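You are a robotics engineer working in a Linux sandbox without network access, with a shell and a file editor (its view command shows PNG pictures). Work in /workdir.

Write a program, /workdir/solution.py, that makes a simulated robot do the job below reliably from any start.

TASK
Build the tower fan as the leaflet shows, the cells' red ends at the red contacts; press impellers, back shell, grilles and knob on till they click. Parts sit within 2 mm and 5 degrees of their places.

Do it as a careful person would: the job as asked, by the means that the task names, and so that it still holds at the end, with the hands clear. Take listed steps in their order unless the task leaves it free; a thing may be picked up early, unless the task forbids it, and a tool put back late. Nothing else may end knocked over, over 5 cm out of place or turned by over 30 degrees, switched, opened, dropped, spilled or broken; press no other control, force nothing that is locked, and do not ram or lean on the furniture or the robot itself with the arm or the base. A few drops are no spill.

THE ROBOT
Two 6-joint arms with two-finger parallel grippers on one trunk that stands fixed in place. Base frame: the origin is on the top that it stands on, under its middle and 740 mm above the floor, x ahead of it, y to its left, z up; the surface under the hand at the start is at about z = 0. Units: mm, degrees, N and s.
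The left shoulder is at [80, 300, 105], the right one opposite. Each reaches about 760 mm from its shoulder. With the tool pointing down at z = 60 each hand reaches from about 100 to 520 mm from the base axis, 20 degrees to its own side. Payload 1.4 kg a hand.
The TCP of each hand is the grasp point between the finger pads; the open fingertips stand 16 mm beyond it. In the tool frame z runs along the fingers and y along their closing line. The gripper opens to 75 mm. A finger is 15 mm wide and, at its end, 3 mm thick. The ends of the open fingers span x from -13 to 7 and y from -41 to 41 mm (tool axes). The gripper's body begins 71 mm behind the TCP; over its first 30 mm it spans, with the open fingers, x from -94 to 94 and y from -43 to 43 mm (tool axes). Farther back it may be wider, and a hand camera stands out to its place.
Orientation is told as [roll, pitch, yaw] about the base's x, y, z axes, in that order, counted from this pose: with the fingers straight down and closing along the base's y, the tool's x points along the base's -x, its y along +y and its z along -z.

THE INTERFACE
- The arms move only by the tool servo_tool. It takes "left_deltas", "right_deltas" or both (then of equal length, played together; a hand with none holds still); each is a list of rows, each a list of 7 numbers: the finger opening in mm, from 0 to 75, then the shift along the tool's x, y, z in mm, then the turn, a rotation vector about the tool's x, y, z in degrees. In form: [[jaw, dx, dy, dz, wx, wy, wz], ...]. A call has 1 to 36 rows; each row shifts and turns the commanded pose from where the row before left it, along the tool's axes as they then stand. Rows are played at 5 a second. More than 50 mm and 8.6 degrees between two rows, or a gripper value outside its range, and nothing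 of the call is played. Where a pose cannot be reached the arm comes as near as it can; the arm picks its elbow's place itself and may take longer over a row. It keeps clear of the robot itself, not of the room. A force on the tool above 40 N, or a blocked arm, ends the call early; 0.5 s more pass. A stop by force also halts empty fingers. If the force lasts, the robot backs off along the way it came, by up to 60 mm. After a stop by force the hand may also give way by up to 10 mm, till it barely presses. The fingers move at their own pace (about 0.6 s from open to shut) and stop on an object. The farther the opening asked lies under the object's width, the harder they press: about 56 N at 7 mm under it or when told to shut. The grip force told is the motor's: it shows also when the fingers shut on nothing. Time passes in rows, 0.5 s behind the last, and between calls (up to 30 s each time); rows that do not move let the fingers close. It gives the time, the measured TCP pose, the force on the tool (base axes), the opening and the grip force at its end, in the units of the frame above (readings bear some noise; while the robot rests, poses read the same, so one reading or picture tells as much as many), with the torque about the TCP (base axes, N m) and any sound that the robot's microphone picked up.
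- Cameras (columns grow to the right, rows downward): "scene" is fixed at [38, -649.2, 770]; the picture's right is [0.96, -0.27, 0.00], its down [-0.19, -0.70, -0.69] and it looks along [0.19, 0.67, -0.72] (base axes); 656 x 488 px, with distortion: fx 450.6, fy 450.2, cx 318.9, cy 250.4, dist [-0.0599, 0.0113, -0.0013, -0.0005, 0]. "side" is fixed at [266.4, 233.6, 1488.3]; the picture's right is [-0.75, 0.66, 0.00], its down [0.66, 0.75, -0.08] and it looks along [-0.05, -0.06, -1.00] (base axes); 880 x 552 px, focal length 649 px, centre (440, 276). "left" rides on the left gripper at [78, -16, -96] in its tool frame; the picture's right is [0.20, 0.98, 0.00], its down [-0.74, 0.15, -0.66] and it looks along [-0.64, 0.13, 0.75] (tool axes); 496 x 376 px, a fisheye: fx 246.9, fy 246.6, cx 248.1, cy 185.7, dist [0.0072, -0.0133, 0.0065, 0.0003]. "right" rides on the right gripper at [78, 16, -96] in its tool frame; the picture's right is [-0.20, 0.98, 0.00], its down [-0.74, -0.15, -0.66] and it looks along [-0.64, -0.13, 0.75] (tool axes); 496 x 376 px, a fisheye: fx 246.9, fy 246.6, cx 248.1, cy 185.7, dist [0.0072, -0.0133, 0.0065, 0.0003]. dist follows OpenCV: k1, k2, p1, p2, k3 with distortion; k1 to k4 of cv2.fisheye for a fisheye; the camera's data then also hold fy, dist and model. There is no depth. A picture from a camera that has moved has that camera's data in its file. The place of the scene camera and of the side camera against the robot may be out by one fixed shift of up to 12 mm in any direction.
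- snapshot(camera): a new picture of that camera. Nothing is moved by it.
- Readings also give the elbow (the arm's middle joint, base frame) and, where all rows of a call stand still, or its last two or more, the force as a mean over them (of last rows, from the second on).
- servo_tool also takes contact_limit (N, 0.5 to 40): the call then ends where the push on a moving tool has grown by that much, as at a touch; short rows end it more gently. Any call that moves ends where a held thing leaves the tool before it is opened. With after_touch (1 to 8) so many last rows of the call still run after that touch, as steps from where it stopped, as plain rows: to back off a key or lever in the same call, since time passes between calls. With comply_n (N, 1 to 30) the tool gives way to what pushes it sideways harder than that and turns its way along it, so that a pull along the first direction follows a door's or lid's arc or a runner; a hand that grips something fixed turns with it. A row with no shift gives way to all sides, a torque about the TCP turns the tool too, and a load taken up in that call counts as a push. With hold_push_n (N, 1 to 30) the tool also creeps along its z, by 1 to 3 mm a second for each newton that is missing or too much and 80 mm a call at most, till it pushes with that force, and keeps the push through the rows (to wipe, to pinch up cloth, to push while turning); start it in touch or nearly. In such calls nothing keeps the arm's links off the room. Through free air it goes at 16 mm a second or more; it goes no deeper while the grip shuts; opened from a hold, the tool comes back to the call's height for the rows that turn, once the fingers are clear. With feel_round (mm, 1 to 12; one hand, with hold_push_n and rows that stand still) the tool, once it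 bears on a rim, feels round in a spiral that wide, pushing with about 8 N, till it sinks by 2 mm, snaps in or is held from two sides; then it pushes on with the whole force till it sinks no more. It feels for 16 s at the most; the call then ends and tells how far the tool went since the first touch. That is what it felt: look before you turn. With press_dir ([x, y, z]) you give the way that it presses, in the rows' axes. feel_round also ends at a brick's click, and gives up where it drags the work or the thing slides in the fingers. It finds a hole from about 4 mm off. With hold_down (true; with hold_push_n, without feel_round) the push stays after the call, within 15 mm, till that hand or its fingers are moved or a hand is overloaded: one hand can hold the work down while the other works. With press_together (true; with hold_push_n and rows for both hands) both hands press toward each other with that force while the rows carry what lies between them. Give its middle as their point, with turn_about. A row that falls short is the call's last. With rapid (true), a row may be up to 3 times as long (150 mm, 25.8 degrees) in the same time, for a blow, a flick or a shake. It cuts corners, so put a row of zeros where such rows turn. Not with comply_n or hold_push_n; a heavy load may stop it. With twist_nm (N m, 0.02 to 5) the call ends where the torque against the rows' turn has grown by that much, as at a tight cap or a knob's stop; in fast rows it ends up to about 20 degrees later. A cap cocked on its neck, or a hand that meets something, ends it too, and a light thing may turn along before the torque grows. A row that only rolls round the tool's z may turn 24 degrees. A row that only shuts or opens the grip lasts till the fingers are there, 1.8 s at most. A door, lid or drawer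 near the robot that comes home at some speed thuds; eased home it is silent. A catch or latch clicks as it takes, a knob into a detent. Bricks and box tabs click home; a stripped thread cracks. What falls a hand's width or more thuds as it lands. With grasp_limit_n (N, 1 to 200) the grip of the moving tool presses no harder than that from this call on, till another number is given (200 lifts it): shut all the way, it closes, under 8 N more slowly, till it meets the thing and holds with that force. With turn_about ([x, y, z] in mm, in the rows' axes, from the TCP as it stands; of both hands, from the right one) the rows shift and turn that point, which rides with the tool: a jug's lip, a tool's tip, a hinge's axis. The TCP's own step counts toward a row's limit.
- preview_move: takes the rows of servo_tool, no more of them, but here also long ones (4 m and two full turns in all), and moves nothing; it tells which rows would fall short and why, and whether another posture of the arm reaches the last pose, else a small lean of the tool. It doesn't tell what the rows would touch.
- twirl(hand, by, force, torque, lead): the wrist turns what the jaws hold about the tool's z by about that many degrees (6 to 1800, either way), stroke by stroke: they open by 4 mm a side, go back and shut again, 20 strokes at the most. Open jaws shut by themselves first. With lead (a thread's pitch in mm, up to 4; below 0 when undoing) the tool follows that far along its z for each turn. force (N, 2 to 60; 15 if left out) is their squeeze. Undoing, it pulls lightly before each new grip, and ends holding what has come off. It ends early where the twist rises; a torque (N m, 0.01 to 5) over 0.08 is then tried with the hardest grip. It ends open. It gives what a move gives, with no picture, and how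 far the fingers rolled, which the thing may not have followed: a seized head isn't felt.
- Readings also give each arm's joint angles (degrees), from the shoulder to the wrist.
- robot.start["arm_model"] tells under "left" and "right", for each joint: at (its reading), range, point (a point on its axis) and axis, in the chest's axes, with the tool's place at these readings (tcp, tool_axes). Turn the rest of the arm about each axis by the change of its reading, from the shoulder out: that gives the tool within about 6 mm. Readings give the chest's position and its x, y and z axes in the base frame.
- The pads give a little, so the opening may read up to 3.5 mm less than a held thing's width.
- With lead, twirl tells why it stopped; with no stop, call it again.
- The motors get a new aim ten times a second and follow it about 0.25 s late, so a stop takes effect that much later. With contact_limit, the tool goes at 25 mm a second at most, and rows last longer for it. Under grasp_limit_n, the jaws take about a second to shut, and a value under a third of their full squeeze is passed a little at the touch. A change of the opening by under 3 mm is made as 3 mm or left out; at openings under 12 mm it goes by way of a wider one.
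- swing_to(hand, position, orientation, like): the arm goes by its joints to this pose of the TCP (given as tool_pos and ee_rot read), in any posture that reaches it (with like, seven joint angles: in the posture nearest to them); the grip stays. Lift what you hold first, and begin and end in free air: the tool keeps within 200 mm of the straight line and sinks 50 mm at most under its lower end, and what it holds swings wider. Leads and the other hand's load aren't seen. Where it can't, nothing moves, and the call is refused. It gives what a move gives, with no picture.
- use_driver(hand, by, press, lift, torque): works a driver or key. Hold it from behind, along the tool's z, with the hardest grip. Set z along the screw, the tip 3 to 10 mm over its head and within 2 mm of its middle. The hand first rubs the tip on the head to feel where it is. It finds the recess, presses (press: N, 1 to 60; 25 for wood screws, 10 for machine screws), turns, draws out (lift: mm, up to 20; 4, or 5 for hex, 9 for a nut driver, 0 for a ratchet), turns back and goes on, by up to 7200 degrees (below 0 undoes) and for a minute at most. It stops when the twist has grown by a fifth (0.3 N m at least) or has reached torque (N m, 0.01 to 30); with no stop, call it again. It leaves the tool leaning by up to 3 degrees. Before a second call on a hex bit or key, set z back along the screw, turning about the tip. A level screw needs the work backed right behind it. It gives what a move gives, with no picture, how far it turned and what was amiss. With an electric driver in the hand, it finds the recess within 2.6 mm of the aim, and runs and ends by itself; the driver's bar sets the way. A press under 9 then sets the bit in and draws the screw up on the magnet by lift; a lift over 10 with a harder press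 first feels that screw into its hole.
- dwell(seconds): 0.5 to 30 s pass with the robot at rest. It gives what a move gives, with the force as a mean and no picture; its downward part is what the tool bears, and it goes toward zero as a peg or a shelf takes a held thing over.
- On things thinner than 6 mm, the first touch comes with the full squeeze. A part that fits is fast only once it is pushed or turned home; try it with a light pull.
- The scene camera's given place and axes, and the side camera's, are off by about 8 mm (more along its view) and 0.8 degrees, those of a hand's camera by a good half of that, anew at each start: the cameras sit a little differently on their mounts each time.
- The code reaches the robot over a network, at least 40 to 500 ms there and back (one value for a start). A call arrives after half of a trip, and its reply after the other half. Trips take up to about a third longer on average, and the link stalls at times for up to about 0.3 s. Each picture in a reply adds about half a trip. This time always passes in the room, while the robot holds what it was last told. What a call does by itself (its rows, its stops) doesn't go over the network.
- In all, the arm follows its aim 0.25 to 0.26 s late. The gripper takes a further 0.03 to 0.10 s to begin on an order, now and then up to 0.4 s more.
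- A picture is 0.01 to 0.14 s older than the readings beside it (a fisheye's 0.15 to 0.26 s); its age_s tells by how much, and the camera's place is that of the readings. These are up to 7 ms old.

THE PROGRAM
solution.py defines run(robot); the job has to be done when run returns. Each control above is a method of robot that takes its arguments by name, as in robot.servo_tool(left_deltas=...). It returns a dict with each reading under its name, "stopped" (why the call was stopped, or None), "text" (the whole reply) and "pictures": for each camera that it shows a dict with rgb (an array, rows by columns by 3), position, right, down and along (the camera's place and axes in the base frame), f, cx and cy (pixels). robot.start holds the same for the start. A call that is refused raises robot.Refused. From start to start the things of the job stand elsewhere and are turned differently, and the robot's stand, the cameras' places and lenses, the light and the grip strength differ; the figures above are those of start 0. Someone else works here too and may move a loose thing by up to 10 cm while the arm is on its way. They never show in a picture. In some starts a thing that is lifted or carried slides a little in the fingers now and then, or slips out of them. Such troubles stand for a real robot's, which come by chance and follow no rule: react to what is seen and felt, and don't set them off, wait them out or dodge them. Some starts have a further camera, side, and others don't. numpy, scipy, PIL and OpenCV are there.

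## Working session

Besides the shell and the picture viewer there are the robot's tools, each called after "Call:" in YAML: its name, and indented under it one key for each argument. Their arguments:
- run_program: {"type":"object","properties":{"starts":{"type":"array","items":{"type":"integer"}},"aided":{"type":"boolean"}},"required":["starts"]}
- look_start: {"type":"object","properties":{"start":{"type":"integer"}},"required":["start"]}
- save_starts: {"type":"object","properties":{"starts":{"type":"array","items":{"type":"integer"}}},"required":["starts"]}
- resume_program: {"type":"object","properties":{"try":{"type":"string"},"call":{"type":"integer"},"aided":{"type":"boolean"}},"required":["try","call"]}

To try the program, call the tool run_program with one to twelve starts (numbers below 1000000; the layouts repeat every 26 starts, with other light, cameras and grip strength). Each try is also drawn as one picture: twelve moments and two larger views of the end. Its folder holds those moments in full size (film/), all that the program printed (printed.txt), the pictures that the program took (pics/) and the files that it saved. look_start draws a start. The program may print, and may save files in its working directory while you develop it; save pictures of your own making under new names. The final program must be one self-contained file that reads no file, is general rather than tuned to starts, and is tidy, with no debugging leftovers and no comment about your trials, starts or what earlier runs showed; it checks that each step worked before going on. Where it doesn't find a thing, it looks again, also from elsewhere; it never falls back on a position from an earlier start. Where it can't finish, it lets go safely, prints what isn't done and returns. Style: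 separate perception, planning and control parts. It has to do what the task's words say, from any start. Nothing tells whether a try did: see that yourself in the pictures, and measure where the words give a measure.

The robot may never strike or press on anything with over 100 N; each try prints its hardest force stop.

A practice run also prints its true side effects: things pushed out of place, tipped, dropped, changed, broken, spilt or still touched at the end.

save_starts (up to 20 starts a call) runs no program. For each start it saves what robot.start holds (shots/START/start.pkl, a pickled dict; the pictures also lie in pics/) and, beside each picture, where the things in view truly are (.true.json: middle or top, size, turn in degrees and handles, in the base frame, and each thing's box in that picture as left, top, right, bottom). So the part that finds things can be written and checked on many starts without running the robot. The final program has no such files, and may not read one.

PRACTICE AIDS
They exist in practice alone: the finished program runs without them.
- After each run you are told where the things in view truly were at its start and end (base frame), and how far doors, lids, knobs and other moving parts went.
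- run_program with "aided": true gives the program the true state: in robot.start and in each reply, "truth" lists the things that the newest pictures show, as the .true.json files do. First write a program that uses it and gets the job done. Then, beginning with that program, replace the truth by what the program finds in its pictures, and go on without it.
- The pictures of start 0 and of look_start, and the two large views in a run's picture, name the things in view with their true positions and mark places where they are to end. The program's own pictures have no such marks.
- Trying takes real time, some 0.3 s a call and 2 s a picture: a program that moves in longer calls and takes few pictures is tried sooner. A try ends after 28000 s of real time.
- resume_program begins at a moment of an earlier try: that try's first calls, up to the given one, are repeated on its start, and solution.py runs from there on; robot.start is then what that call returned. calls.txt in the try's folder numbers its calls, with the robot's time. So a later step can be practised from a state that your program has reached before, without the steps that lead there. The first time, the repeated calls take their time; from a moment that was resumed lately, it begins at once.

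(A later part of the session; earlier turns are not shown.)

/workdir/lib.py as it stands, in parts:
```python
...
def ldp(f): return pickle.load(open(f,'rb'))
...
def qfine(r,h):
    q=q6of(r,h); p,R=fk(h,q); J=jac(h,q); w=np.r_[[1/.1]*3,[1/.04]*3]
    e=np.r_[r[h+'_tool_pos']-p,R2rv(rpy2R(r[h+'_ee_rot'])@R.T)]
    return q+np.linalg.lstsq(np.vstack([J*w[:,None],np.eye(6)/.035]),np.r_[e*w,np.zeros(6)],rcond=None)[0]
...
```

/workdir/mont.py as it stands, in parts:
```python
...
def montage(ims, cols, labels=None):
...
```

View /workdir/v/a.png

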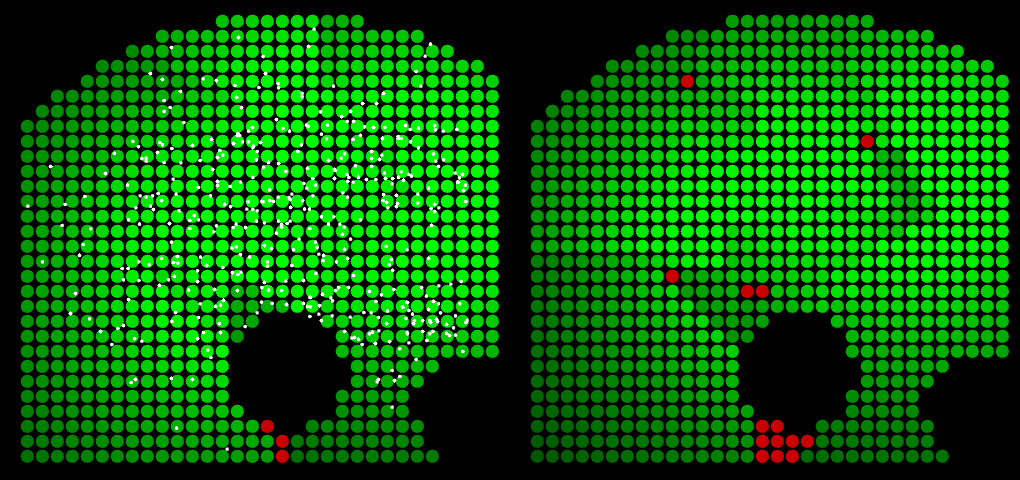

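```bash
cd /workdir && export OMP_NUM_THREADS=1 && mkdir -p src && cat > src/a_head.py <<'E'
"""Builds the tower fan with two arms, by sight from the hand cameras.

Units are mm, degrees and N. Poses are 4x4 matrices. A small change of pose is a
"twist": a shift followed by a rotation vector.
"""
import itertools
import math

import cv2
import numpy as np

RAD = math.pi / 180
SIDES = {'left': 1, 'right': -1}


class Trouble(Exception):
    """A step that did not work."""


# ======================================================================= geometry

def rot(vector):
    return cv2.Rodrigues(np.array(vector, float) * RAD)[0]


def rotvec(matrix):
    sine = np.array([matrix[2, 1] - matrix[1, 2], matrix[0, 2] - matrix[2, 0], matrix[1, 0] - matrix[0, 1]]) / 2
    if matrix[0, 0] + matrix[1, 1] + matrix[2, 2] < 2.99:
        return cv2.Rodrigues(np.ascontiguousarray(matrix[:3, :3]))[0].ravel() / RAD
    return sine / np.sinc(math.asin(norm(sine)) / math.pi) / RAD


def pose(shift=(0, 0, 0), turn=(0, 0, 0)):
    out = np.eye(4)
    out[:3, :3] = rot(turn)
    out[:3, 3] = shift
    return out


def moved(frame, twist):
    return frame @ pose(twist[:3], twist[3:])


def twist_of(frame):
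    return np.concatenate([frame[:3, 3], rotvec(frame)])


def inv(frame):
    out = np.eye(4)
    out[:3, :3] = frame[:3, :3].T
    out[:3, 3] = -frame[:3, 3] @ frame[:3, :3]
    return out


def apply(frame, points):
    return np.asarray(points, float) @ frame[:3, :3].T + frame[:3, 3]


def adjoint(frame):
    """Turns a twist given in the frame into one given in its parent."""
    x, y, z = frame[:3, 3] * RAD
    out = np.zeros((6, 6))
    out[:3, :3] = out[3:, 3:] = frame[:3, :3]
    out[:3, 3:] = np.array([[0, -z, y], [z, 0, -x], [-y, x, 0]]) @ frame[:3, :3]
    return out


def norm(vectors):
    return np.sqrt((np.asarray(vectors) ** 2).sum(-1))


def yaw_of(frame):
    return math.atan2(frame[1, 0], frame[0, 0]) / RAD


def tilt_of(frame):
    return math.acos(min(1.0, max(-1.0, frame[2, 2]))) / RAD


def flat(x, y, z=0.0, yaw=0.0):
    return pose((x, y, z), (0, 0, yaw))


def wrap(angle, period=360.0):
    return (angle + period / 2) % period - period / 2


E
cat > src/b_kin.py <<'E'
# ===================================================================== kinematics

DOWN = np.diag([-1.0, 1.0, -1.0, 1.0])                  # the tool with its fingers straight down
ARM_BASE = np.array([60.0, 300.0, 105.0])               # of the left arm; the right one is its mirror image
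SHOULDER, UPPER_ARM, FOREARM, FOREARM_BEND, WRIST = 20.0, 264.0, 252.24, 103.76, 74.0
TCP_FROM_WRIST = np.array([44.0, 0.0, 166.3])
JOINT_LOW = np.array([-148.0, -88, 2, -88, 2, -118])
JOINT_HIGH = np.array([173.0, 118, 175, 88, 178, 118])


def chain(side, q):
    """A point on each joint's axis, the axes, and the tool's pose."""
    swing = rot((0, 0, -side * q[0]))
    ahead, across, up = swing.T
    lean, rise = q[1] * RAD, (FOREARM_BEND - q[1] - q[2]) * RAD
    base = ARM_BASE * (1, side, 1)
    shoulder = base + SHOULDER * ahead
    elbow = shoulder + UPPER_ARM * (math.sin(lean) * ahead + math.cos(lean) * up)
    knuckle = elbow + FOREARM * (math.cos(rise) * ahead + math.sin(rise) * up)
    pitched = swing @ rot((0, q[1] + q[2] + q[3] - 180, 0))
    wrist = knuckle - WRIST * pitched[:, 2]
    tool = np.eye(4)
    tool[:3, :3] = pitched @ rot((side * (q[4] - 90), 0, 0)) @ rot((0, 0, side * q[5])) @ DOWN[:3, :3]
    tool[:3, 3] = wrist + tool[:3, :3] @ TCP_FROM_WRIST
    points = np.array([base, shoulder, elbow, knuckle, wrist, wrist])
    axes = np.array([-side * up, across, across, across, side * pitched[:, 0], -side * tool[:3, 2]])
    return points, axes, tool


def forward(side, q):
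    return chain(side, q)[2]


def jacobian(side, q, at):
    """Shift of the point `at` and turn of the tool, in base axes, for a degree of each joint."""
    points, axes, _ = chain(side, q)
    return np.vstack([np.cross(axes, at - points).T * RAD, axes.T])


def inverse(side, tool):
    """The joint angles for a pose of the tool, or None beyond the arm's length."""
    wrist = tool[:3, 3] - tool[:3, :3] @ TCP_FROM_WRIST - ARM_BASE * (1, side, 1)
    heading = math.atan2(wrist[1], wrist[0]) / RAD
    m = rot((0, 0, -heading)) @ tool[:3, :3] @ DOWN[:3, :3]
    pitch, roll, spin = math.atan2(m[0, 2], m[2, 2]), -math.asin(m[1, 2]), math.atan2(m[1, 0], m[1, 1])
    out = math.hypot(wrist[0], wrist[1]) - SHOULDER + WRIST * math.sin(pitch)
    up = wrist[2] + WRIST * math.cos(pitch)
    span = math.hypot(out, up)
    if not 30 < span < UPPER_ARM + FOREARM - 6:
        return None
    lean = math.atan2(out, up) - math.acos((UPPER_ARM ** 2 + span ** 2 - FOREARM ** 2) / (2 * UPPER_ARM * span))
    rise = math.atan2(up - UPPER_ARM * math.cos(lean), out - UPPER_ARM * math.sin(lean))
    return np.array([-side * heading, lean / RAD, FOREARM_BEND - (lean + rise) / RAD,
                     180 - FOREARM_BEND + (pitch + rise) / RAD, 90 + side * roll / RAD, side * spin / RAD])


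def joint_margin(q):
    return -99.0 if q is None else min((q - JOINT_LOW).min(), (JOINT_HIGH - q).min())


def read_tool(reply, hand):
    roll, pitch, yaw = reply[hand + '_ee_rot']
    return flat(*reply[hand + '_tool_pos'], yaw) @ pose(turn=(0, pitch, 0)) @ pose(turn=(roll, 0, 0)) @ DOWN


def read_joints(reply, hand):
    """The joint readings, made finer by the reading of the tool's pose."""
    q = np.delete(np.array(reply[hand + '_joint angles'], float), 2)
    told, model = read_tool(reply, hand), forward(SIDES[hand], q)
    weight = np.repeat([10.0, 25.0], 3)
    miss = np.concatenate([told[:3, 3] - model[:3, 3], rotvec(told @ inv(model))]) * weight
    slope = jacobian(SIDES[hand], q, model[:3, 3]) * weight[:, None]
    return q + np.linalg.solve(slope.T @ slope + np.eye(6) * 800, slope.T @ miss)


E
cat > build.sh <<'E'
#!/bin/bash
cd /workdir && cat src/*.py > fan.py && python3 -c "import fan"
E
chmod +x build.sh && ./build.sh && cat > t.py <<'E'
import fan,lib,numpy as np,time
rng=np.random.default_rng(0)
for h,s in fan.SIDES.items():
    q=np.array([20,10,90,70,100,40])+rng.normal(0,10,6); T=fan.forward(s,q); p,R=lib.fk(h,q); print(abs(T[:3,3]-p).max(),abs(T[:3,:3]-R).max(),abs(fan.inverse(s,T)-q).max(),abs(fan.jacobian(s,q,p)-lib.jac(h,q)).max())
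    r=lib.ldp(f'runs/008_start1/cal_{h}3.pkl')['r']; print(fan.read_joints(r,h)-lib.qfine(r,h))
t=time.time()
for i in range(1000): fan.forward(1,q)
print(time.time()-t); t=time.time()
for i in range(1000): fan.inverse(-1,T)
print(time.time()-t)
for v in ([1e-4,0,2e-4],[1,2,3],[10,0,40],[0,0,179]): print(fan.rotvec(fan.rot(v)))
E
python3 t.py
cat > solution.py <<'E'
import sys,pickle,time
sys.path.insert(0,'/workdir')
from fan import *
SCAN=np.array([[29,-13,127,74,136,-103],[14,-12,125,83,138,-80],[-4,10,90,84,106,-32],[20,8,92,75,90,20],[-14,8,84,74,79,85],[10,7,95,72,60,95]],float)
def run(robot):
    t0=time.time()
    cmd={h:read_tool(robot.start,h) for h in SIDES}; log=[]; st={'r':robot.start}
    def go(qs,jaw):
        q0={h:inverse(SIDES[h],cmd[h]) for h in SIDES}; n=int(max(abs(qs[h]-q0[h]).max() for h in SIDES)/6.5)+1
        while True:
            rows={}; c=dict(cmd)
            for h,s in SIDES.items():
                rows[h+'_deltas']=[]
                for t in list(np.linspace(0,1,n+1)[1:])+[1,1]:
                    T=forward(s,q0[h]+t*(qs[h]-q0[h])); rows[h+'_deltas'].append([jaw]+twist_of(inv(c[h])@T).tolist()); c[h]=T
            A=np.array(sum(rows.values(),[]))
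            if norm(A[:,1:4]).max()<49 and norm(A[:,4:]).max()<8.5: break
            n+=1
        cmd.update(c)
        for i in range(0,n+2,36):
            r=robot.servo_tool(**{k:v[i:i+36] for k,v in rows.items()})
            if r['stopped']: print(r['stopped'])
        for h in SIDES:
            s=robot.snapshot(camera=h)
            log.append(dict(h=h,pic=s['pictures'][h],r={k:v for k,v in r.items() if k not in('text','pictures')},dir=qs[h]-q0[h],qc=qs[h],truth=s.get('truth'),jaw=jaw))
    for k in range(6): go({'left':SCAN[k],'right':SCAN[5-k]},0)
    for jaw in (38,75): go({'left':SCAN[5],'right':SCAN[0]},jaw)
    pickle.dump(log,open('scan.pkl','wb')); print(t0%10000,time.time()%10000,log[-1]['r']['t'])
E
```

```text
5.684341886080802e-14 1.1102230246251565e-16 1.4210854715202004e-14 0.0004116800079243532
[-8.34700376e-05 -1.90867861e-04 -2.17406884e-04  3.69641821e-04
  1.33468326e-04 -4.12136167e-04]
5.684341886080802e-14 2.498001805406602e-16 1.4210854715202004e-14 0.0005118545691686904
[-6.54402140e-05  2.17040671e-05 -2.06102948e-05 -2.00265178e-05
 -1.15133717e-04 -1.11057602e-04]
0.15834283828735352
0.04744434356689453
[0.0001 0.     0.0002]
[1. 2. 3.]
[ 1.00000000e+01 -4.34075469e-16  4.00000000e+01]
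[  0.   0. 179.]
```

Call:
run_program:
  starts: [0,1,3,5,6,9,11,14,16,18,21,23]
  aided: true

```text
start 0: the program ran to its end; ended at 26 s after 24 calls; force stops 0; side effects: none; picture: runs/009_start0/film.png
truly, at the start (base frame, mm): tower fan motor middle [151.0, 450.0, 20.0], turned 158.0 degrees; air duct middle [159.0, -46.0, 13.0], turned 29.0 degrees; tower fan motor middle [513.0, 507.0, 20.0], turned 20.0 degrees; air duct middle [201.0, -200.0, 13.0], turned 16.0 degrees; tower fan motor middle [252.0, 446.0, 20.0], turned 152.0 degrees; air duct middle [345.0, -344.0, 13.0], turned 18.0 degrees; red-tipped cell middle [332.0, 369.0, 17.0], turned -78.0 degrees; red-tipped cell middle [538.0, 389.0, 9.0], turned -43.0 degrees; control board middle [468.0, -158.0, 26.0], turned 75.0 degrees; impeller middle [457.0, 245.0, 7.0], turned -2.0 degrees; impeller middle [443.0, 346.0, 7.0], turned -135.0 degrees; impeller middle [314.0, 566.0, 7.0], turned 86.0 degrees; tower fan back shell middle [383.0, 138.0, 21.0], turned -89.0 degrees; speed knob middle [396.0, -222.0, 8.0], turned -150.0 degrees; inlet grille middle [341.0, -118.0, 6.0], turned 146.0 degrees; inlet grille middle [227.0, -379.0, 6.0], turned 1.0 degrees
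truly, at the end (base frame, mm): tower fan motor middle [151.0, 450.0, 20.0], turned 158.0 degrees; air duct middle [159.0, -46.0, 13.0], turned 29.0 degrees; tower fan motor middle [513.0, 507.0, 20.0], turned 20.0 degrees; air duct middle [201.0, -200.0, 13.0], turned 16.0 degrees; tower fan motor middle [252.0, 446.0, 20.0], turned 152.0 degrees; air duct middle [345.0, -344.0, 13.0], turned 18.0 degrees; red-tipped cell middle [332.0, 369.0, 17.0], turned -78.0 degrees; red-tipped cell middle [538.0, 389.0, 9.0], turned -43.0 degrees; control board middle [468.0, -158.0, 26.0], turned 75.0 degrees; impeller middle [457.0, 245.0, 7.0], turned -2.0 degrees; impeller middle [443.0, 346.0, 7.0], turned -135.0 degrees; impeller middle [314.0, 566.0, 7.0], turned 86.0 degrees; tower fan back shell middle [383.0, 138.0, 21.0], turned -89.0 degrees; speed knob middle [396.0, -222.0, 8.0], turned -150.0 degrees; inlet grille middle [341.0, -118.0, 6.0], turned 146.0 degrees; inlet grille middle [227.0, -379.0, 6.0], turned 1.0 degrees
4555.909123659134 4608.482226610184 25.8

start 1: the program ran to its end; ended at 30 s after 24 calls; force stops 0; side effects: none; picture: runs/009_start1/film.png
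truly, at the start (base frame, mm): tower fan motor middle [121.0, -31.0, 20.0], turned 117.0 degrees; air duct middle [48.0, -460.0, 13.0], turned -143.0 degrees; tower fan motor middle [269.0, 387.0, 20.0], turned 143.0 degrees; air duct middle [2.0, -127.0, 13.0], turned -74.0 degrees; tower fan motor middle [173.0, 303.0, 20.0], turned 160.0 degrees; air duct middle [354.0, -259.0, 13.0], turned 75.0 degrees; red-tipped cell middle [352.0, 201.0, 17.0], turned 100.0 degrees; red-tipped cell middle [466.0, 309.0, 9.0], turned -69.0 degrees; control board middle [344.0, -342.0, 26.0], turned -172.0 degrees; impeller middle [124.0, 165.0, 7.0], turned -2.0 degrees; impeller middle [264.0, 291.0, 7.0], turned 180.0 degrees; impeller middle [364.0, 331.0, 7.0], turned -113.0 degrees; tower fan back shell middle [345.0, -4.0, 21.0], turned 94.0 degrees; speed knob middle [433.0, -494.0, 8.0], turned 3.0 degrees; inlet grille middle [212.0, -304.0, 6.0], turned 162.0 degrees; inlet grille middle [174.0, -447.0, 6.0], turned 16.0 degrees
truly, at the end (base frame, mm): tower fan motor middle [121.0, -31.0, 20.0], turned 117.0 degrees; air duct middle [48.0, -460.0, 13.0], turned -143.0 degrees; tower fan motor middle [269.0, 387.0, 20.0], turned 143.0 degrees; air duct middle [2.0, -127.0, 13.0], turned -74.0 degrees; tower fan motor middle [173.0, 303.0, 20.0], turned 160.0 degrees; air duct middle [354.0, -259.0, 13.0], turned 75.0 degrees; red-tipped cell middle [352.0, 201.0, 17.0], turned 100.0 degrees; red-tipped cell middle [466.0, 309.0, 9.0], turned -69.0 degrees; control board middle [344.0, -342.0, 26.0], turned -172.0 degrees; impeller middle [124.0, 165.0, 7.0], turned -2.0 degrees; impeller middle [264.0, 291.0, 7.0], turned 180.0 degrees; impeller middle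 [364.0, 331.0, 7.0], turned -113.0 degrees; tower fan back shell middle [345.0, -4.0, 21.0], turned 94.0 degrees; speed knob middle [433.0, -494.0, 8.0], turned 3.0 degrees; inlet grille middle [212.0, -304.0, 6.0], turned 162.0 degrees; inlet grille middle [174.0, -447.0, 6.0], turned 16.0 degrees
4526.920360088348 4591.8908059597015 29.2

start 3: the program ran to its end; ended at 25 s after 24 calls; force stops 0; side effects: none; picture: runs/009_start3/film.png
truly, at the start (base frame, mm): tower fan motor middle [48.0, 150.0, 20.0], turned 131.0 degrees; air duct middle [185.0, -264.0, 13.0], turned 166.0 degrees; tower fan motor middle [299.0, 629.0, 20.0], turned 114.0 degrees; air duct middle [168.0, 109.0, 13.0], turned 104.0 degrees; tower fan motor middle [196.0, 311.0, 20.0], turned -153.0 degrees; air duct middle [352.0, -317.0, 13.0], turned 76.0 degrees; red-tipped cell middle [345.0, 325.0, 9.0], turned -173.0 degrees; red-tipped cell middle [413.0, 447.0, 9.0], turned 69.0 degrees; control board middle [448.0, -192.0, 26.0], turned -139.0 degrees; impeller middle [478.0, 191.0, 7.0], turned 178.0 degrees; impeller middle [546.0, 420.0, 7.0], turned 83.0 degrees; impeller middle [331.0, 525.0, 7.0], turned -122.0 degrees; tower fan back shell middle [394.0, 112.0, 21.0], turned -83.0 degrees; speed knob middle [265.0, -206.0, 8.0], turned 86.0 degrees; inlet grille middle [355.0, -120.0, 6.0], turned -64.0 degrees; inlet grille middle [160.0, -174.0, 6.0], turned -57.0 degrees
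truly, at the end (base frame, mm): tower fan motor middle [48.0, 150.0, 20.0], turned 131.0 degrees; air duct middle [185.0, -264.0, 13.0], turned 166.0 degrees; tower fan motor middle [299.0, 629.0, 20.0], turned 114.0 degrees; air duct middle [168.0, 109.0, 13.0], turned 104.0 degrees; tower fan motor middle [196.0, 311.0, 20.0], turned -153.0 degrees; air duct middle [352.0, -317.0, 13.0], turned 76.0 degrees; red-tipped cell middle [345.0, 325.0, 9.0], turned -173.0 degrees; red-tipped cell middle [413.0, 447.0, 9.0], turned 69.0 degrees; control board middle [448.0, -192.0, 26.0], turned -139.0 degrees; impeller middle [478.0, 191.0, 7.0], turned 178.0 degrees; impeller middle [546.0, 420.0, 7.0], turned 83.0 degrees; impeller middle [331.0, 525.0, 7.0], turned -122.0 degrees; tower fan back shell middle [394.0, 112.0, 21.0], turned -83.0 degrees; speed knob middle [265.0, -206.0, 8.0], turned 86.0 degrees; inlet grille middle [355.0, -120.0, 6.0], turned -64.0 degrees; inlet grille middle [160.0, -174.0, 6.0], turned -57.0 degrees
4526.583679676056 4584.684477329254 24.6

start 5: the program ran to its end; ended at 26 s after 24 calls; force stops 0; side effects: none; picture: runs/009_start5/film.png
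truly, at the start (base frame, mm): tower fan motor middle [226.0, 393.0, 20.0], turned 70.0 degrees; air duct middle [266.0, -328.0, 13.0], turned 91.0 degrees; tower fan motor middle [501.0, 497.0, 20.0], turned -62.0 degrees; air duct middle [239.0, -132.0, 13.0], turned -3.0 degrees; tower fan motor middle [352.0, 537.0, 20.0], turned -57.0 degrees; air duct middle [148.0, -53.0, 13.0], turned 117.0 degrees; red-tipped cell middle [336.0, 396.0, 17.0], turned -111.0 degrees; red-tipped cell middle [377.0, 380.0, 17.0], turned -111.0 degrees; control board middle [465.0, 97.0, 26.0], turned -106.0 degrees; impeller middle [302.0, 311.0, 7.0], turned 58.0 degrees; impeller middle [444.0, 366.0, 7.0], turned 4.0 degrees; impeller middle [160.0, 488.0, 7.0], turned -104.0 degrees; tower fan back shell middle [383.0, 126.0, 21.0], turned -88.0 degrees; speed knob middle [118.0, -190.0, 8.0], turned 52.0 degrees; inlet grille middle [162.0, 135.0, 6.0], turned -173.0 degrees; inlet grille middle [444.0, -96.0, 6.0], turned 29.0 degrees
truly, at the end (base frame, mm): tower fan motor middle [226.0, 393.0, 20.0], turned 70.0 degrees; air duct middle [266.0, -328.0, 13.0], turned 91.0 degrees; tower fan motor middle [501.0, 497.0, 20.0], turned -62.0 degrees; air duct middle [239.0, -132.0, 13.0], turned -3.0 degrees; tower fan motor middle [352.0, 537.0, 20.0], turned -57.0 degrees; air duct middle [148.0, -53.0, 13.0], turned 117.0 degrees; red-tipped cell middle [336.0, 396.0, 17.0], turned -111.0 degrees; red-tipped cell middle [377.0, 380.0, 17.0], turned -111.0 degrees; control board middle [465.0, 97.0, 26.0], turned -106.0 degrees; impeller middle [302.0, 311.0, 7.0], turned 58.0 degrees; impeller middle [444.0, 366.0, 7.0], turned 4.0 degrees; impeller middle [160.0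, 488.0, 7.0], turned -104.0 degrees; tower fan back shell middle [383.0, 126.0, 21.0], turned -88.0 degrees; speed knob middle [118.0, -190.0, 8.0], turned 52.0 degrees; inlet grille middle [162.0, 135.0, 6.0], turned -173.0 degrees; inlet grille middle [444.0, -96.0, 6.0], turned 29.0 degrees
4551.620163440704 4606.936813831329 25.3

start 6: the program ran to its end; ended at 27 s after 24 calls; force stops 0; side effects: none; picture: runs/009_start6/film.png
truly, at the start (base frame, mm): tower fan motor middle [333.0, 62.0, 20.0], turned 174.0 degrees; air duct middle [116.0, -451.0, 13.0], turned -26.0 degrees; tower fan motor middle [307.0, 214.0, 20.0], turned -40.0 degrees; air duct middle [159.0, -162.0, 13.0], turned -143.0 degrees; tower fan motor middle [486.0, 211.0, 20.0], turned -95.0 degrees; air duct middle [170.0, -268.0, 13.0], turned 110.0 degrees; red-tipped cell middle [453.0, 117.0, 9.0], turned 17.0 degrees; red-tipped cell middle [561.0, 87.0, 9.0], turned 64.0 degrees; control board middle [334.0, -554.0, 26.0], turned -149.0 degrees; impeller middle [204.0, 49.0, 7.0], turned 106.0 degrees; impeller middle [169.0, 110.0, 7.0], turned 80.0 degrees; impeller middle [44.0, 152.0, 7.0], turned -144.0 degrees; tower fan back shell middle [381.0, -154.0, 21.0], turned -93.0 degrees; speed knob middle [450.0, -112.0, 8.0], turned 109.0 degrees; inlet grille middle [528.0, -480.0, 6.0], turned -106.0 degrees; inlet grille middle [455.0, -385.0, 6.0], turned 23.0 degrees
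truly, at the end (base frame, mm): tower fan motor middle [333.0, 62.0, 20.0], turned 174.0 degrees; air duct middle [116.0, -451.0, 13.0], turned -26.0 degrees; tower fan motor middle [307.0, 214.0, 20.0], turned -40.0 degrees; air duct middle [159.0, -162.0, 13.0], turned -143.0 degrees; tower fan motor middle [486.0, 211.0, 20.0], turned -95.0 degrees; air duct middle [170.0, -268.0, 13.0], turned 110.0 degrees; red-tipped cell middle [453.0, 117.0, 9.0], turned 17.0 degrees; red-tipped cell middle [561.0, 87.0, 9.0], turned 64.0 degrees; control board middle [334.0, -554.0, 26.0], turned -149.0 degrees; impeller middle [204.0, 49.0, 7.0], turned 106.0 degrees; impeller middle [169.0, 110.0, 7.0], turned 80.0 degrees; impeller middle [44.0, 152.0, 7.0], turned -144.0 degrees; tower fan back shell middle [381.0, -154.0, 21.0], turned -93.0 degrees; speed knob middle [450.0, -112.0, 8.0], turned 109.0 degrees; inlet grille middle [528.0, -480.0, 6.0], turned -106.0 degrees; inlet grille middle [455.0, -385.0, 6.0], turned 23.0 degrees
4557.391152858734 4609.848477125168 26.1

start 9: the program ran to its end; ended at 25 s after 24 calls; force stops 0; side effects: none; picture: runs/009_start9/film.png
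truly, at the start (base frame, mm): tower fan motor middle [223.0, 384.0, 20.0], turned 137.0 degrees; air duct middle [343.0, -136.0, 13.0], turned 154.0 degrees; tower fan motor middle [233.0, 577.0, 20.0], turned -51.0 degrees; air duct middle [525.0, -277.0, 13.0], turned -93.0 degrees; tower fan motor middle [443.0, 514.0, 20.0], turned -1.0 degrees; air duct middle [312.0, -316.0, 13.0], turned -19.0 degrees; red-tipped cell middle [354.0, 430.0, 17.0], turned -96.0 degrees; red-tipped cell middle [398.0, 426.0, 17.0], turned -96.0 degrees; control board middle [464.0, -55.0, 26.0], turned -120.0 degrees; impeller middle [201.0, 78.0, 7.0], turned 30.0 degrees; impeller middle [586.0, 342.0, 7.0], turned -66.0 degrees; impeller middle [391.0, 605.0, 7.0], turned -37.0 degrees; tower fan back shell middle [415.0, 148.0, 21.0], turned -77.0 degrees; speed knob middle [290.0, -210.0, 8.0], turned -149.0 degrees; inlet grille middle [128.0, 59.0, 6.0], turned 1.0 degrees; inlet grille middle [99.0, -114.0, 6.0], turned 85.0 degrees
truly, at the end (base frame, mm): tower fan motor middle [223.0, 384.0, 20.0], turned 137.0 degrees; air duct middle [343.0, -136.0, 13.0], turned 154.0 degrees; tower fan motor middle [233.0, 577.0, 20.0], turned -51.0 degrees; air duct middle [525.0, -277.0, 13.0], turned -93.0 degrees; tower fan motor middle [443.0, 514.0, 20.0], turned -1.0 degrees; air duct middle [312.0, -316.0, 13.0], turned -19.0 degrees; red-tipped cell middle [354.0, 430.0, 17.0], turned -96.0 degrees; red-tipped cell middle [398.0, 426.0, 17.0], turned -96.0 degrees; control board middle [464.0, -55.0, 26.0], turned -120.0 degrees; impeller middle [201.0, 78.0, 7.0], turned 30.0 degrees; impeller middle [586.0, 342.0, 7.0], turned -66.0 degrees; impeller middle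 [391.0, 605.0, 7.0], turned -37.0 degrees; tower fan back shell middle [415.0, 148.0, 21.0], turned -77.0 degrees; speed knob middle [290.0, -210.0, 8.0], turned -149.0 degrees; inlet grille middle [128.0, 59.0, 6.0], turned 1.0 degrees; inlet grille middle [99.0, -114.0, 6.0], turned 85.0 degrees
4498.060842037201 4556.837979078293 24.7

start 11: the program ran to its end; ended at 29 s after 24 calls; force stops 0; side effects: none; picture: runs/009_start11/film.png
truly, at the start (base frame, mm): tower fan motor middle [195.0, 165.0, 20.0], turned 164.0 degrees; air duct middle [185.0, -263.0, 13.0], turned -72.0 degrees; tower fan motor middle [129.0, -149.0, 20.0], turned 91.0 degrees; air duct middle [250.0, -511.0, 13.0], turned -84.0 degrees; tower fan motor middle [237.0, 335.0, 20.0], turned 23.0 degrees; air duct middle [244.0, -710.0, 13.0], turned 115.0 degrees; red-tipped cell middle [334.0, 49.0, 9.0], turned 7.0 degrees; red-tipped cell middle [537.0, 79.0, 9.0], turned -14.0 degrees; control board middle [416.0, -544.0, 26.0], turned -25.0 degrees; impeller middle [128.0, -76.0, 7.0], turned 44.0 degrees; impeller middle [207.0, 29.0, 7.0], turned -81.0 degrees; impeller middle [472.0, 270.0, 7.0], turned -18.0 degrees; tower fan back shell middle [385.0, -199.0, 21.0], turned -89.0 degrees; speed knob middle [180.0, -408.0, 8.0], turned 154.0 degrees; inlet grille middle [353.0, -639.0, 6.0], turned -141.0 degrees; inlet grille middle [448.0, -428.0, 6.0], turned -62.0 degrees
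truly, at the end (base frame, mm): tower fan motor middle [195.0, 165.0, 20.0], turned 164.0 degrees; air duct middle [185.0, -263.0, 13.0], turned -72.0 degrees; tower fan motor middle [129.0, -149.0, 20.0], turned 91.0 degrees; air duct middle [250.0, -511.0, 13.0], turned -84.0 degrees; tower fan motor middle [237.0, 335.0, 20.0], turned 23.0 degrees; air duct middle [244.0, -710.0, 13.0], turned 115.0 degrees; red-tipped cell middle [334.0, 49.0, 9.0], turned 7.0 degrees; red-tipped cell middle [537.0, 79.0, 9.0], turned -14.0 degrees; control board middle [416.0, -544.0, 26.0], turned -25.0 degrees; impeller middle [128.0, -76.0, 7.0], turned 44.0 degrees; impeller middle [207.0, 29.0, 7.0], turned -81.0 degrees; impeller middle [472.0, 270.0, 7.0], turned -18.0 degrees; tower fan back shell middle [385.0, -199.0, 21.0], turned -89.0 degrees; speed knob middle [180.0, -408.0, 8.0], turned 154.0 degrees; inlet grille middle [353.0, -639.0, 6.0], turned -141.0 degrees; inlet grille middle [448.0, -428.0, 6.0], turned -62.0 degrees
4557.046397447586 4610.413750171661 28.5

start 14: the program ran to its end; ended at 35 s after 24 calls; force stops 0; side effects: none; picture: runs/009_start14/film.png
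truly, at the start (base frame, mm): tower fan motor middle [558.0, 338.0, 20.0], turned 74.0 degrees; air duct middle [455.0, -180.0, 13.0], turned 16.0 degrees; tower fan motor middle [97.0, 434.0, 20.0], turned 120.0 degrees; air duct middle [603.0, -266.0, 13.0], turned -63.0 degrees; tower fan motor middle [455.0, 381.0, 20.0], turned 36.0 degrees; air duct middle [253.0, -485.0, 13.0], turned 9.0 degrees; red-tipped cell middle [332.0, 273.0, 17.0], turned -114.0 degrees; red-tipped cell middle [372.0, 255.0, 17.0], turned -114.0 degrees; control board middle [381.0, -170.0, 26.0], turned 150.0 degrees; impeller middle [211.0, 12.0, 7.0], turned -92.0 degrees; impeller middle [175.0, 275.0, 7.0], turned -96.0 degrees; impeller middle [214.0, 500.0, 7.0], turned 103.0 degrees; tower fan back shell middle [414.0, 41.0, 21.0], turned 111.0 degrees; speed knob middle [402.0, -341.0, 8.0], turned 12.0 degrees; inlet grille middle [122.0, 21.0, 6.0], turned 52.0 degrees; inlet grille middle [109.0, -99.0, 6.0], turned -2.0 degrees
truly, at the end (base frame, mm): tower fan motor middle [558.0, 338.0, 20.0], turned 74.0 degrees; air duct middle [455.0, -180.0, 13.0], turned 16.0 degrees; tower fan motor middle [97.0, 434.0, 20.0], turned 120.0 degrees; air duct middle [603.0, -266.0, 13.0], turned -63.0 degrees; tower fan motor middle [455.0, 381.0, 20.0], turned 36.0 degrees; air duct middle [253.0, -485.0, 13.0], turned 9.0 degrees; red-tipped cell middle [332.0, 273.0, 17.0], turned -114.0 degrees; red-tipped cell middle [372.0, 255.0, 17.0], turned -114.0 degrees; control board middle [381.0, -170.0, 26.0], turned 150.0 degrees; impeller middle [211.0, 12.0, 7.0], turned -92.0 degrees; impeller middle [175.0, 275.0, 7.0], turned -96.0 degrees; impeller middle [214.0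, 500.0, 7.0], turned 103.0 degrees; tower fan back shell middle [414.0, 41.0, 21.0], turned 111.0 degrees; speed knob middle [402.0, -341.0, 8.0], turned 12.0 degrees; inlet grille middle [122.0, 21.0, 6.0], turned 52.0 degrees; inlet grille middle [109.0, -99.0, 6.0], turned -2.0 degrees
4500.445325374603 4566.538861751556 33.0

start 16: the program ran to its end; ended at 24 s after 24 calls; force stops 0; side effects: none; picture: runs/009_start16/film.png
truly, at the start (base frame, mm): tower fan motor middle [243.0, 491.0, 20.0], turned -40.0 degrees; air duct middle [300.0, -264.0, 13.0], turned -45.0 degrees; tower fan motor middle [-33.0, 486.0, 20.0], turned 164.0 degrees; air duct middle [367.0, 66.0, 13.0], turned 9.0 degrees; tower fan motor middle [273.0, 642.0, 20.0], turned 164.0 degrees; air duct middle [230.0, -126.0, 13.0], turned 135.0 degrees; red-tipped cell middle [233.0, 567.0, 9.0], turned 173.0 degrees; red-tipped cell middle [412.0, 537.0, 9.0], turned -49.0 degrees; control board middle [63.0, 127.0, 26.0], turned 43.0 degrees; impeller middle [301.0, 392.0, 7.0], turned -168.0 degrees; impeller middle [-68.0, 402.0, 7.0], turned -73.0 degrees; impeller middle [106.0, 594.0, 7.0], turned -94.0 degrees; tower fan back shell middle [282.0, 196.0, 21.0], turned -94.0 degrees; speed knob middle [305.0, -61.0, 8.0], turned 163.0 degrees; inlet grille middle [374.0, -127.0, 6.0], turned 109.0 degrees; inlet grille middle [125.0, -36.0, 6.0], turned -139.0 degrees
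truly, at the end (base frame, mm): tower fan motor middle [243.0, 491.0, 20.0], turned -40.0 degrees; air duct middle [300.0, -264.0, 13.0], turned -45.0 degrees; tower fan motor middle [-33.0, 486.0, 20.0], turned 164.0 degrees; air duct middle [367.0, 66.0, 13.0], turned 9.0 degrees; tower fan motor middle [273.0, 642.0, 20.0], turned 164.0 degrees; air duct middle [230.0, -126.0, 13.0], turned 135.0 degrees; red-tipped cell middle [233.0, 567.0, 9.0], turned 173.0 degrees; red-tipped cell middle [412.0, 537.0, 9.0], turned -49.0 degrees; control board middle [63.0, 127.0, 26.0], turned 43.0 degrees; impeller middle [301.0, 392.0, 7.0], turned -168.0 degrees; impeller middle [-68.0, 402.0, 7.0], turned -73.0 degrees; impeller middle [106.0, 594.0, 7.0], turned -94.0 degrees; tower fan back shell middle [282.0, 196.0, 21.0], turned -94.0 degrees; speed knob middle [305.0, -61.0, 8.0], turned 163.0 degrees; inlet grille middle [374.0, -127.0, 6.0], turned 109.0 degrees; inlet grille middle [125.0, -36.0, 6.0], turned -139.0 degrees
4500.245613574982 4561.185089111328 23.6

start 18: the program ran to its end; ended at 22 s after 24 calls; force stops 0; side effects: none; picture: runs/009_start18/film.png
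truly, at the start (base frame, mm): tower fan motor middle [158.0, 663.0, 20.0], turned 104.0 degrees; air duct middle [428.0, -284.0, 13.0], turned -1.0 degrees; tower fan motor middle [138.0, 575.0, 20.0], turned -56.0 degrees; air duct middle [250.0, -66.0, 13.0], turned -84.0 degrees; tower fan motor middle [85.0, 429.0, 20.0], turned -109.0 degrees; air duct middle [141.0, -91.0, 13.0], turned 60.0 degrees; red-tipped cell middle [329.0, 482.0, 9.0], turned 150.0 degrees; red-tipped cell middle [425.0, 590.0, 9.0], turned 50.0 degrees; control board middle [356.0, -141.0, 26.0], turned 37.0 degrees; impeller middle [462.0, 366.0, 7.0], turned -110.0 degrees; impeller middle [172.0, 413.0, 7.0], turned -104.0 degrees; impeller middle [337.0, 734.0, 7.0], turned -17.0 degrees; tower fan back shell middle [377.0, 192.0, 21.0], turned -86.0 degrees; speed knob middle [179.0, -226.0, 8.0], turned 52.0 degrees; inlet grille middle [607.0, -63.0, 6.0], turned 118.0 degrees; inlet grille middle [328.0, -56.0, 6.0], turned 1.0 degrees
truly, at the end (base frame, mm): tower fan motor middle [158.0, 663.0, 20.0], turned 104.0 degrees; air duct middle [428.0, -284.0, 13.0], turned -1.0 degrees; tower fan motor middle [138.0, 575.0, 20.0], turned -56.0 degrees; air duct middle [250.0, -66.0, 13.0], turned -84.0 degrees; tower fan motor middle [85.0, 429.0, 20.0], turned -109.0 degrees; air duct middle [141.0, -91.0, 13.0], turned 60.0 degrees; red-tipped cell middle [329.0, 482.0, 9.0], turned 150.0 degrees; red-tipped cell middle [425.0, 590.0, 9.0], turned 50.0 degrees; control board middle [356.0, -141.0, 26.0], turned 37.0 degrees; impeller middle [462.0, 366.0, 7.0], turned -110.0 degrees; impeller middle [172.0, 413.0, 7.0], turned -104.0 degrees; impeller middle [337.0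, 734.0, 7.0], turned -17.0 degrees; tower fan back shell middle [377.0, 192.0, 21.0], turned -86.0 degrees; speed knob middle [179.0, -226.0, 8.0], turned 52.0 degrees; inlet grille middle [607.0, -63.0, 6.0], turned 118.0 degrees; inlet grille middle [328.0, -56.0, 6.0], turned 1.0 degrees
4499.910203933716 4559.609112739563 22.1

start 21: the program ran to its end; ended at 27 s after 24 calls; force stops 0; side effects: none; picture: runs/009_start21/film.png
truly, at the start (base frame, mm): tower fan motor middle [372.0, 568.0, 20.0], turned -83.0 degrees; air duct middle [141.0, 136.0, 13.0], turned 160.0 degrees; tower fan motor middle [146.0, 245.0, 20.0], turned -104.0 degrees; air duct middle [264.0, -102.0, 13.0], turned 119.0 degrees; tower fan motor middle [305.0, 677.0, 20.0], turned 53.0 degrees; air duct middle [319.0, -224.0, 13.0], turned 45.0 degrees; red-tipped cell middle [308.0, 498.0, 9.0], turned -144.0 degrees; red-tipped cell middle [495.0, 507.0, 9.0], turned 164.0 degrees; control board middle [178.0, -58.0, 26.0], turned -93.0 degrees; impeller middle [294.0, 424.0, 7.0], turned 81.0 degrees; impeller middle [136.0, 372.0, 7.0], turned -46.0 degrees; impeller middle [48.0, 555.0, 7.0], turned -123.0 degrees; tower fan back shell middle [378.0, 201.0, 21.0], turned -89.0 degrees; speed knob middle [478.0, 202.0, 8.0], turned 178.0 degrees; inlet grille middle [372.0, -5.0, 6.0], turned -85.0 degrees; inlet grille middle [508.0, -153.0, 6.0], turned 11.0 degrees
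truly, at the end (base frame, mm): tower fan motor middle [372.0, 568.0, 20.0], turned -83.0 degrees; air duct middle [141.0, 136.0, 13.0], turned 160.0 degrees; tower fan motor middle [146.0, 245.0, 20.0], turned -104.0 degrees; air duct middle [264.0, -102.0, 13.0], turned 119.0 degrees; tower fan motor middle [305.0, 677.0, 20.0], turned 53.0 degrees; air duct middle [319.0, -224.0, 13.0], turned 45.0 degrees; red-tipped cell middle [308.0, 498.0, 9.0], turned -144.0 degrees; red-tipped cell middle [495.0, 507.0, 9.0], turned 164.0 degrees; control board middle [178.0, -58.0, 26.0], turned -93.0 degrees; impeller middle [294.0, 424.0, 7.0], turned 81.0 degrees; impeller middle [136.0, 372.0, 7.0], turned -46.0 degrees; impeller middle [48.0, 555.0, 7.0], turned -123.0 degrees; tower fan back shell middle [378.0, 201.0, 21.0], turned -89.0 degrees; speed knob middle [478.0, 202.0, 8.0], turned 178.0 degrees; inlet grille middle [372.0, -5.0, 6.0], turned -85.0 degrees; inlet grille middle [508.0, -153.0, 6.0], turned 11.0 degrees
4521.708599567413 4583.75526881218 26.7

start 23: the program ran to its end; ended at 36 s after 24 calls; force stops 0; side effects: none; picture: runs/009_start23/film.png
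truly, at the start (base frame, mm): tower fan motor middle [53.0, 114.0, 20.0], turned 149.0 degrees; air duct middle [371.0, -418.0, 13.0], turned 2.0 degrees; tower fan motor middle [196.0, 385.0, 20.0], turned -106.0 degrees; air duct middle [395.0, -304.0, 13.0], turned 74.0 degrees; tower fan motor middle [163.0, 99.0, 20.0], turned 157.0 degrees; air duct middle [201.0, -344.0, 13.0], turned 126.0 degrees; red-tipped cell middle [270.0, 137.0, 9.0], turned -97.0 degrees; red-tipped cell middle [525.0, 141.0, 9.0], turned 163.0 degrees; control board middle [277.0, -495.0, 26.0], turned 61.0 degrees; impeller middle [346.0, 142.0, 7.0], turned -40.0 degrees; impeller middle [481.0, 320.0, 7.0], turned -36.0 degrees; impeller middle [494.0, 246.0, 7.0], turned 101.0 degrees; tower fan back shell middle [424.0, -58.0, 21.0], turned -78.0 degrees; speed knob middle [468.0, -360.0, 8.0], turned 64.0 degrees; inlet grille middle [143.0, -63.0, 6.0], turned 173.0 degrees; inlet grille middle [549.0, -442.0, 6.0], turned -11.0 degrees
truly, at the end (base frame, mm): tower fan motor middle [53.0, 114.0, 20.0], turned 149.0 degrees; air duct middle [371.0, -418.0, 13.0], turned 2.0 degrees; tower fan motor middle [196.0, 385.0, 20.0], turned -106.0 degrees; air duct middle [395.0, -304.0, 13.0], turned 74.0 degrees; tower fan motor middle [163.0, 99.0, 20.0], turned 157.0 degrees; air duct middle [201.0, -344.0, 13.0], turned 126.0 degrees; red-tipped cell middle [270.0, 137.0, 9.0], turned -97.0 degrees; red-tipped cell middle [525.0, 141.0, 9.0], turned 163.0 degrees; control board middle [277.0, -495.0, 26.0], turned 61.0 degrees; impeller middle [346.0, 142.0, 7.0], turned -40.0 degrees; impeller middle [481.0, 320.0, 7.0], turned -36.0 degrees; impeller middle [494.0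, 246.0, 7.0], turned 101.0 degrees; tower fan back shell middle [424.0, -58.0, 21.0], turned -78.0 degrees; speed knob middle [468.0, -360.0, 8.0], turned 64.0 degrees; inlet grille middle [143.0, -63.0, 6.0], turned 173.0 degrees; inlet grille middle [549.0, -442.0, 6.0], turned -11.0 degrees
4526.818011760712 4594.042188405991 34.2
```

```bash
cd /workdir && export OMP_NUM_THREADS=1
cat > t.py <<'E'
from lib import *; from mont import *
D=ldp('runs/009_start11/scan.pkl')
cv2.imwrite('v/a.png',montage([d['pic']['rgb'][:,:,::-1] for d in D],4))
for d in D[-6:]: print(d['r'][d['h']+'_grip_width'],end=' ')
E
python3 t.py
```

```text
0.0 0.0 37.8 37.8 74.9 74.9 
```

View /workdir/v/a.png

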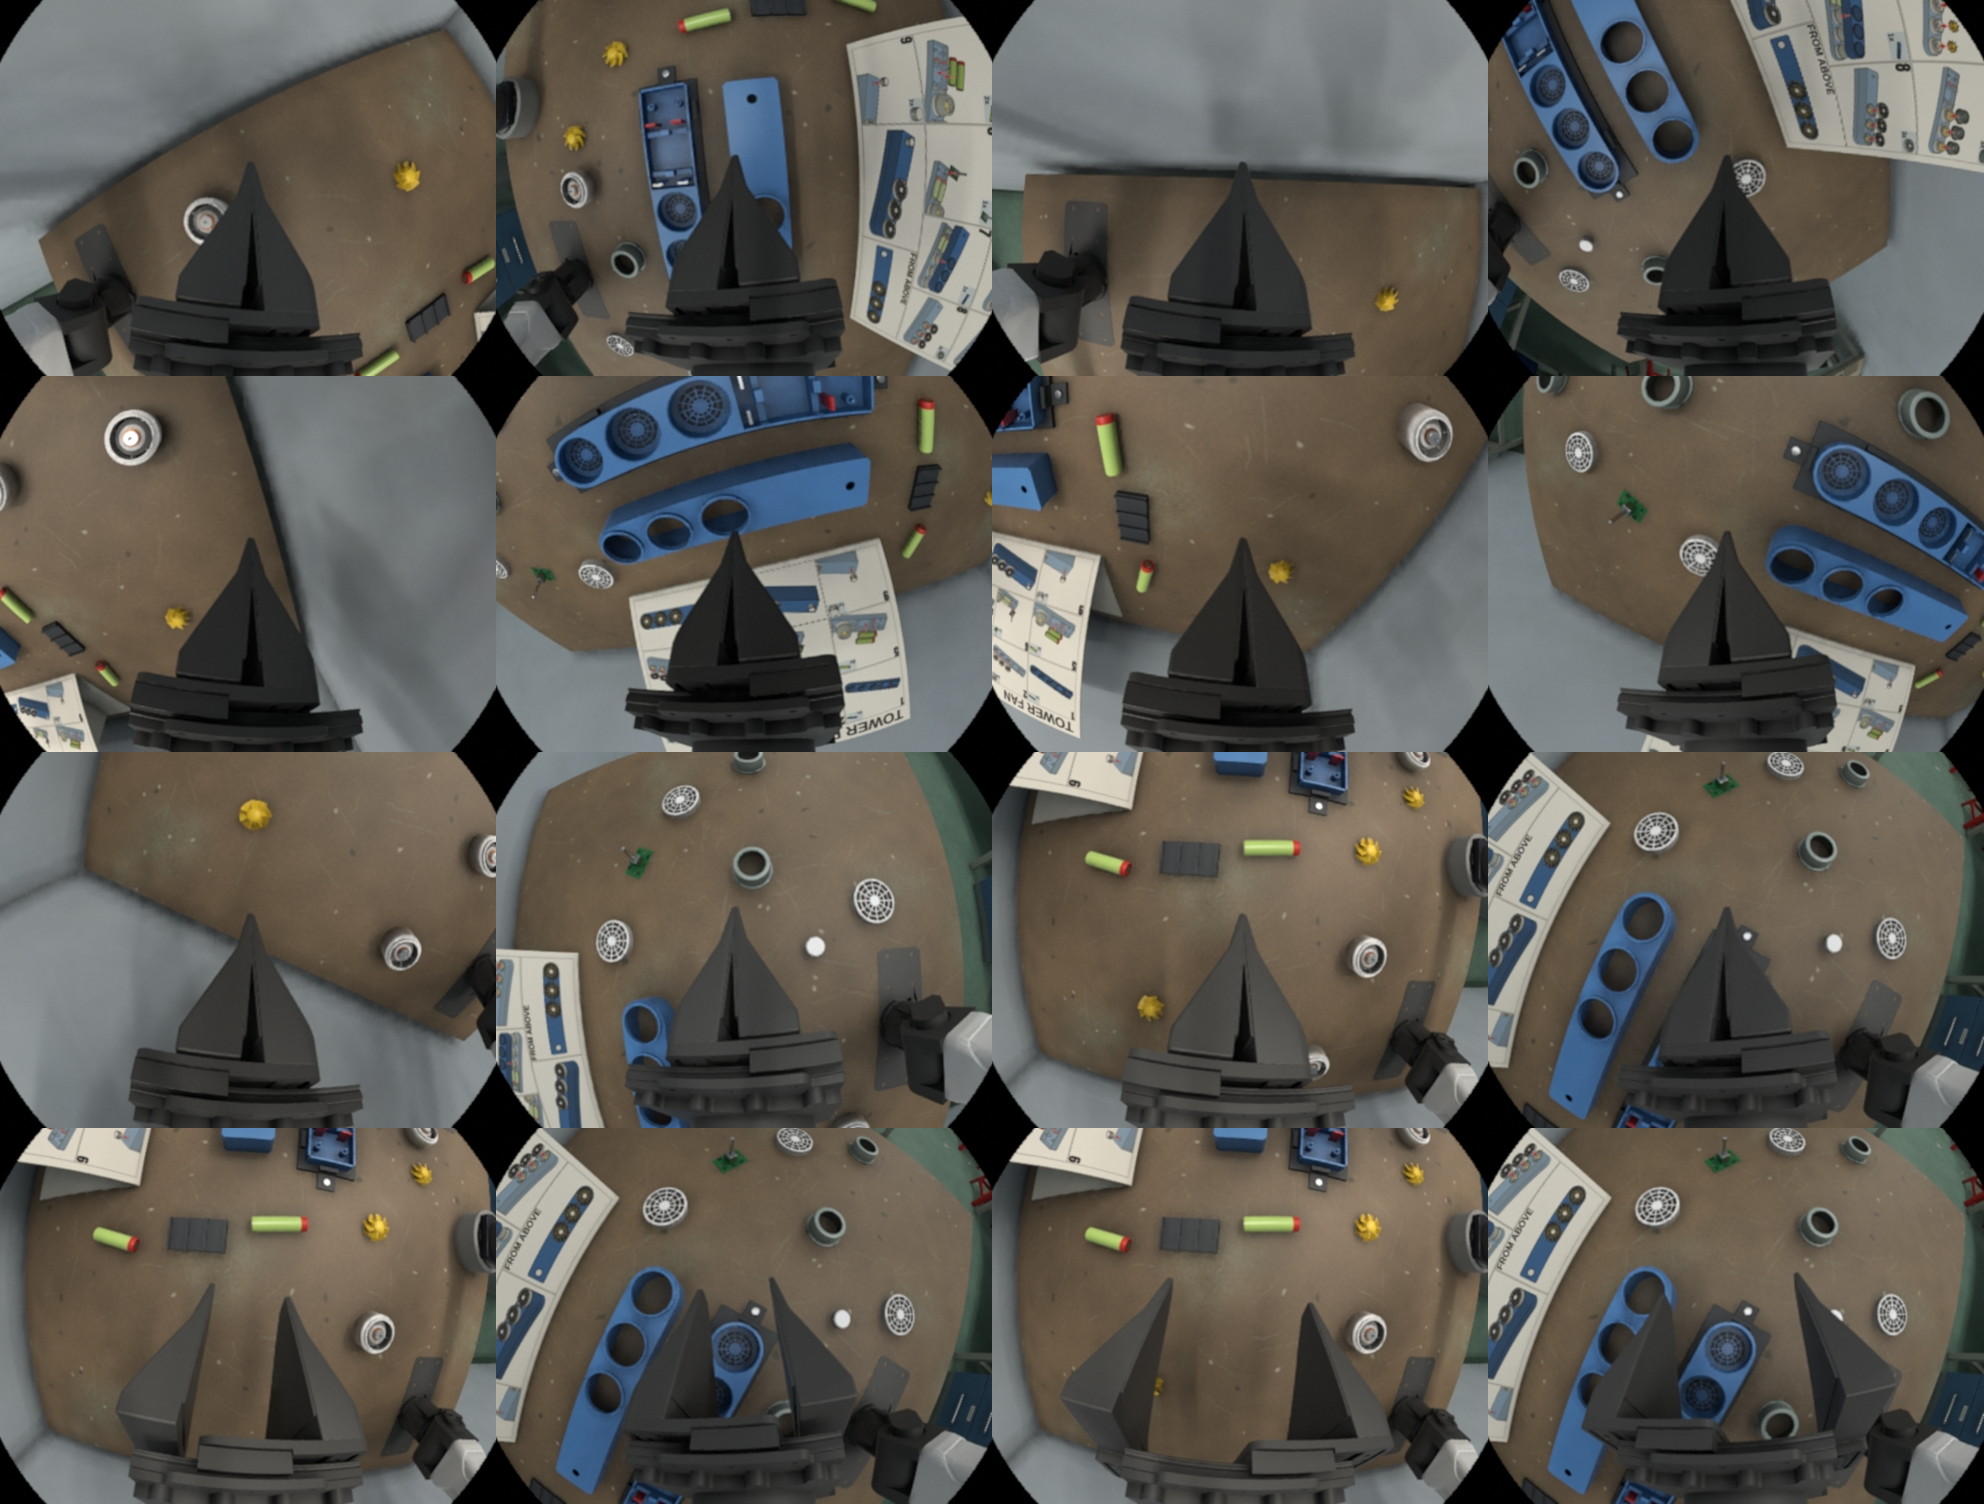

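```bash
cd /workdir && export OMP_NUM_THREADS=1 && cat > t.py <<'E'
from lib import *; from mont import *
D=ldp('runs/009_start11/scan.pkl'); ims=[]
for k,(x0,x1) in ((10,(150,340)),(12,(105,380)),(14,(50,410))):
    im=D[k]['pic']['rgb'][140:330,x0:x1,::-1].astype(float); im=cv2.resize(np.clip((im-20)*2.6,0,255).astype(np.uint8),None,fx=4,fy=4,interpolation=cv2.INTER_CUBIC)
    for x in range((x0//20+1)*20,x1,20): cv2.putText(im,str(x),((x-x0)*4-10,12),0,.4,(0,0,255)); im[::8,(x-x0)*4+2]=(0,0,255)
    for y in range(160,330,20): cv2.putText(im,str(y),(0,(y-140)*4),0,.4,(0,0,255)); im[(y-140)*4+2,::8]=(0,0,255)
    ims.append(im)
a=np.hstack(ims[:2]); b=np.zeros_like(a); b[:,:ims[2].shape[1]]=ims[2]
cv2.imwrite('v/a.png',np.vstack([a,b]))
E
python3 t.py
```

```text
(no output)
```

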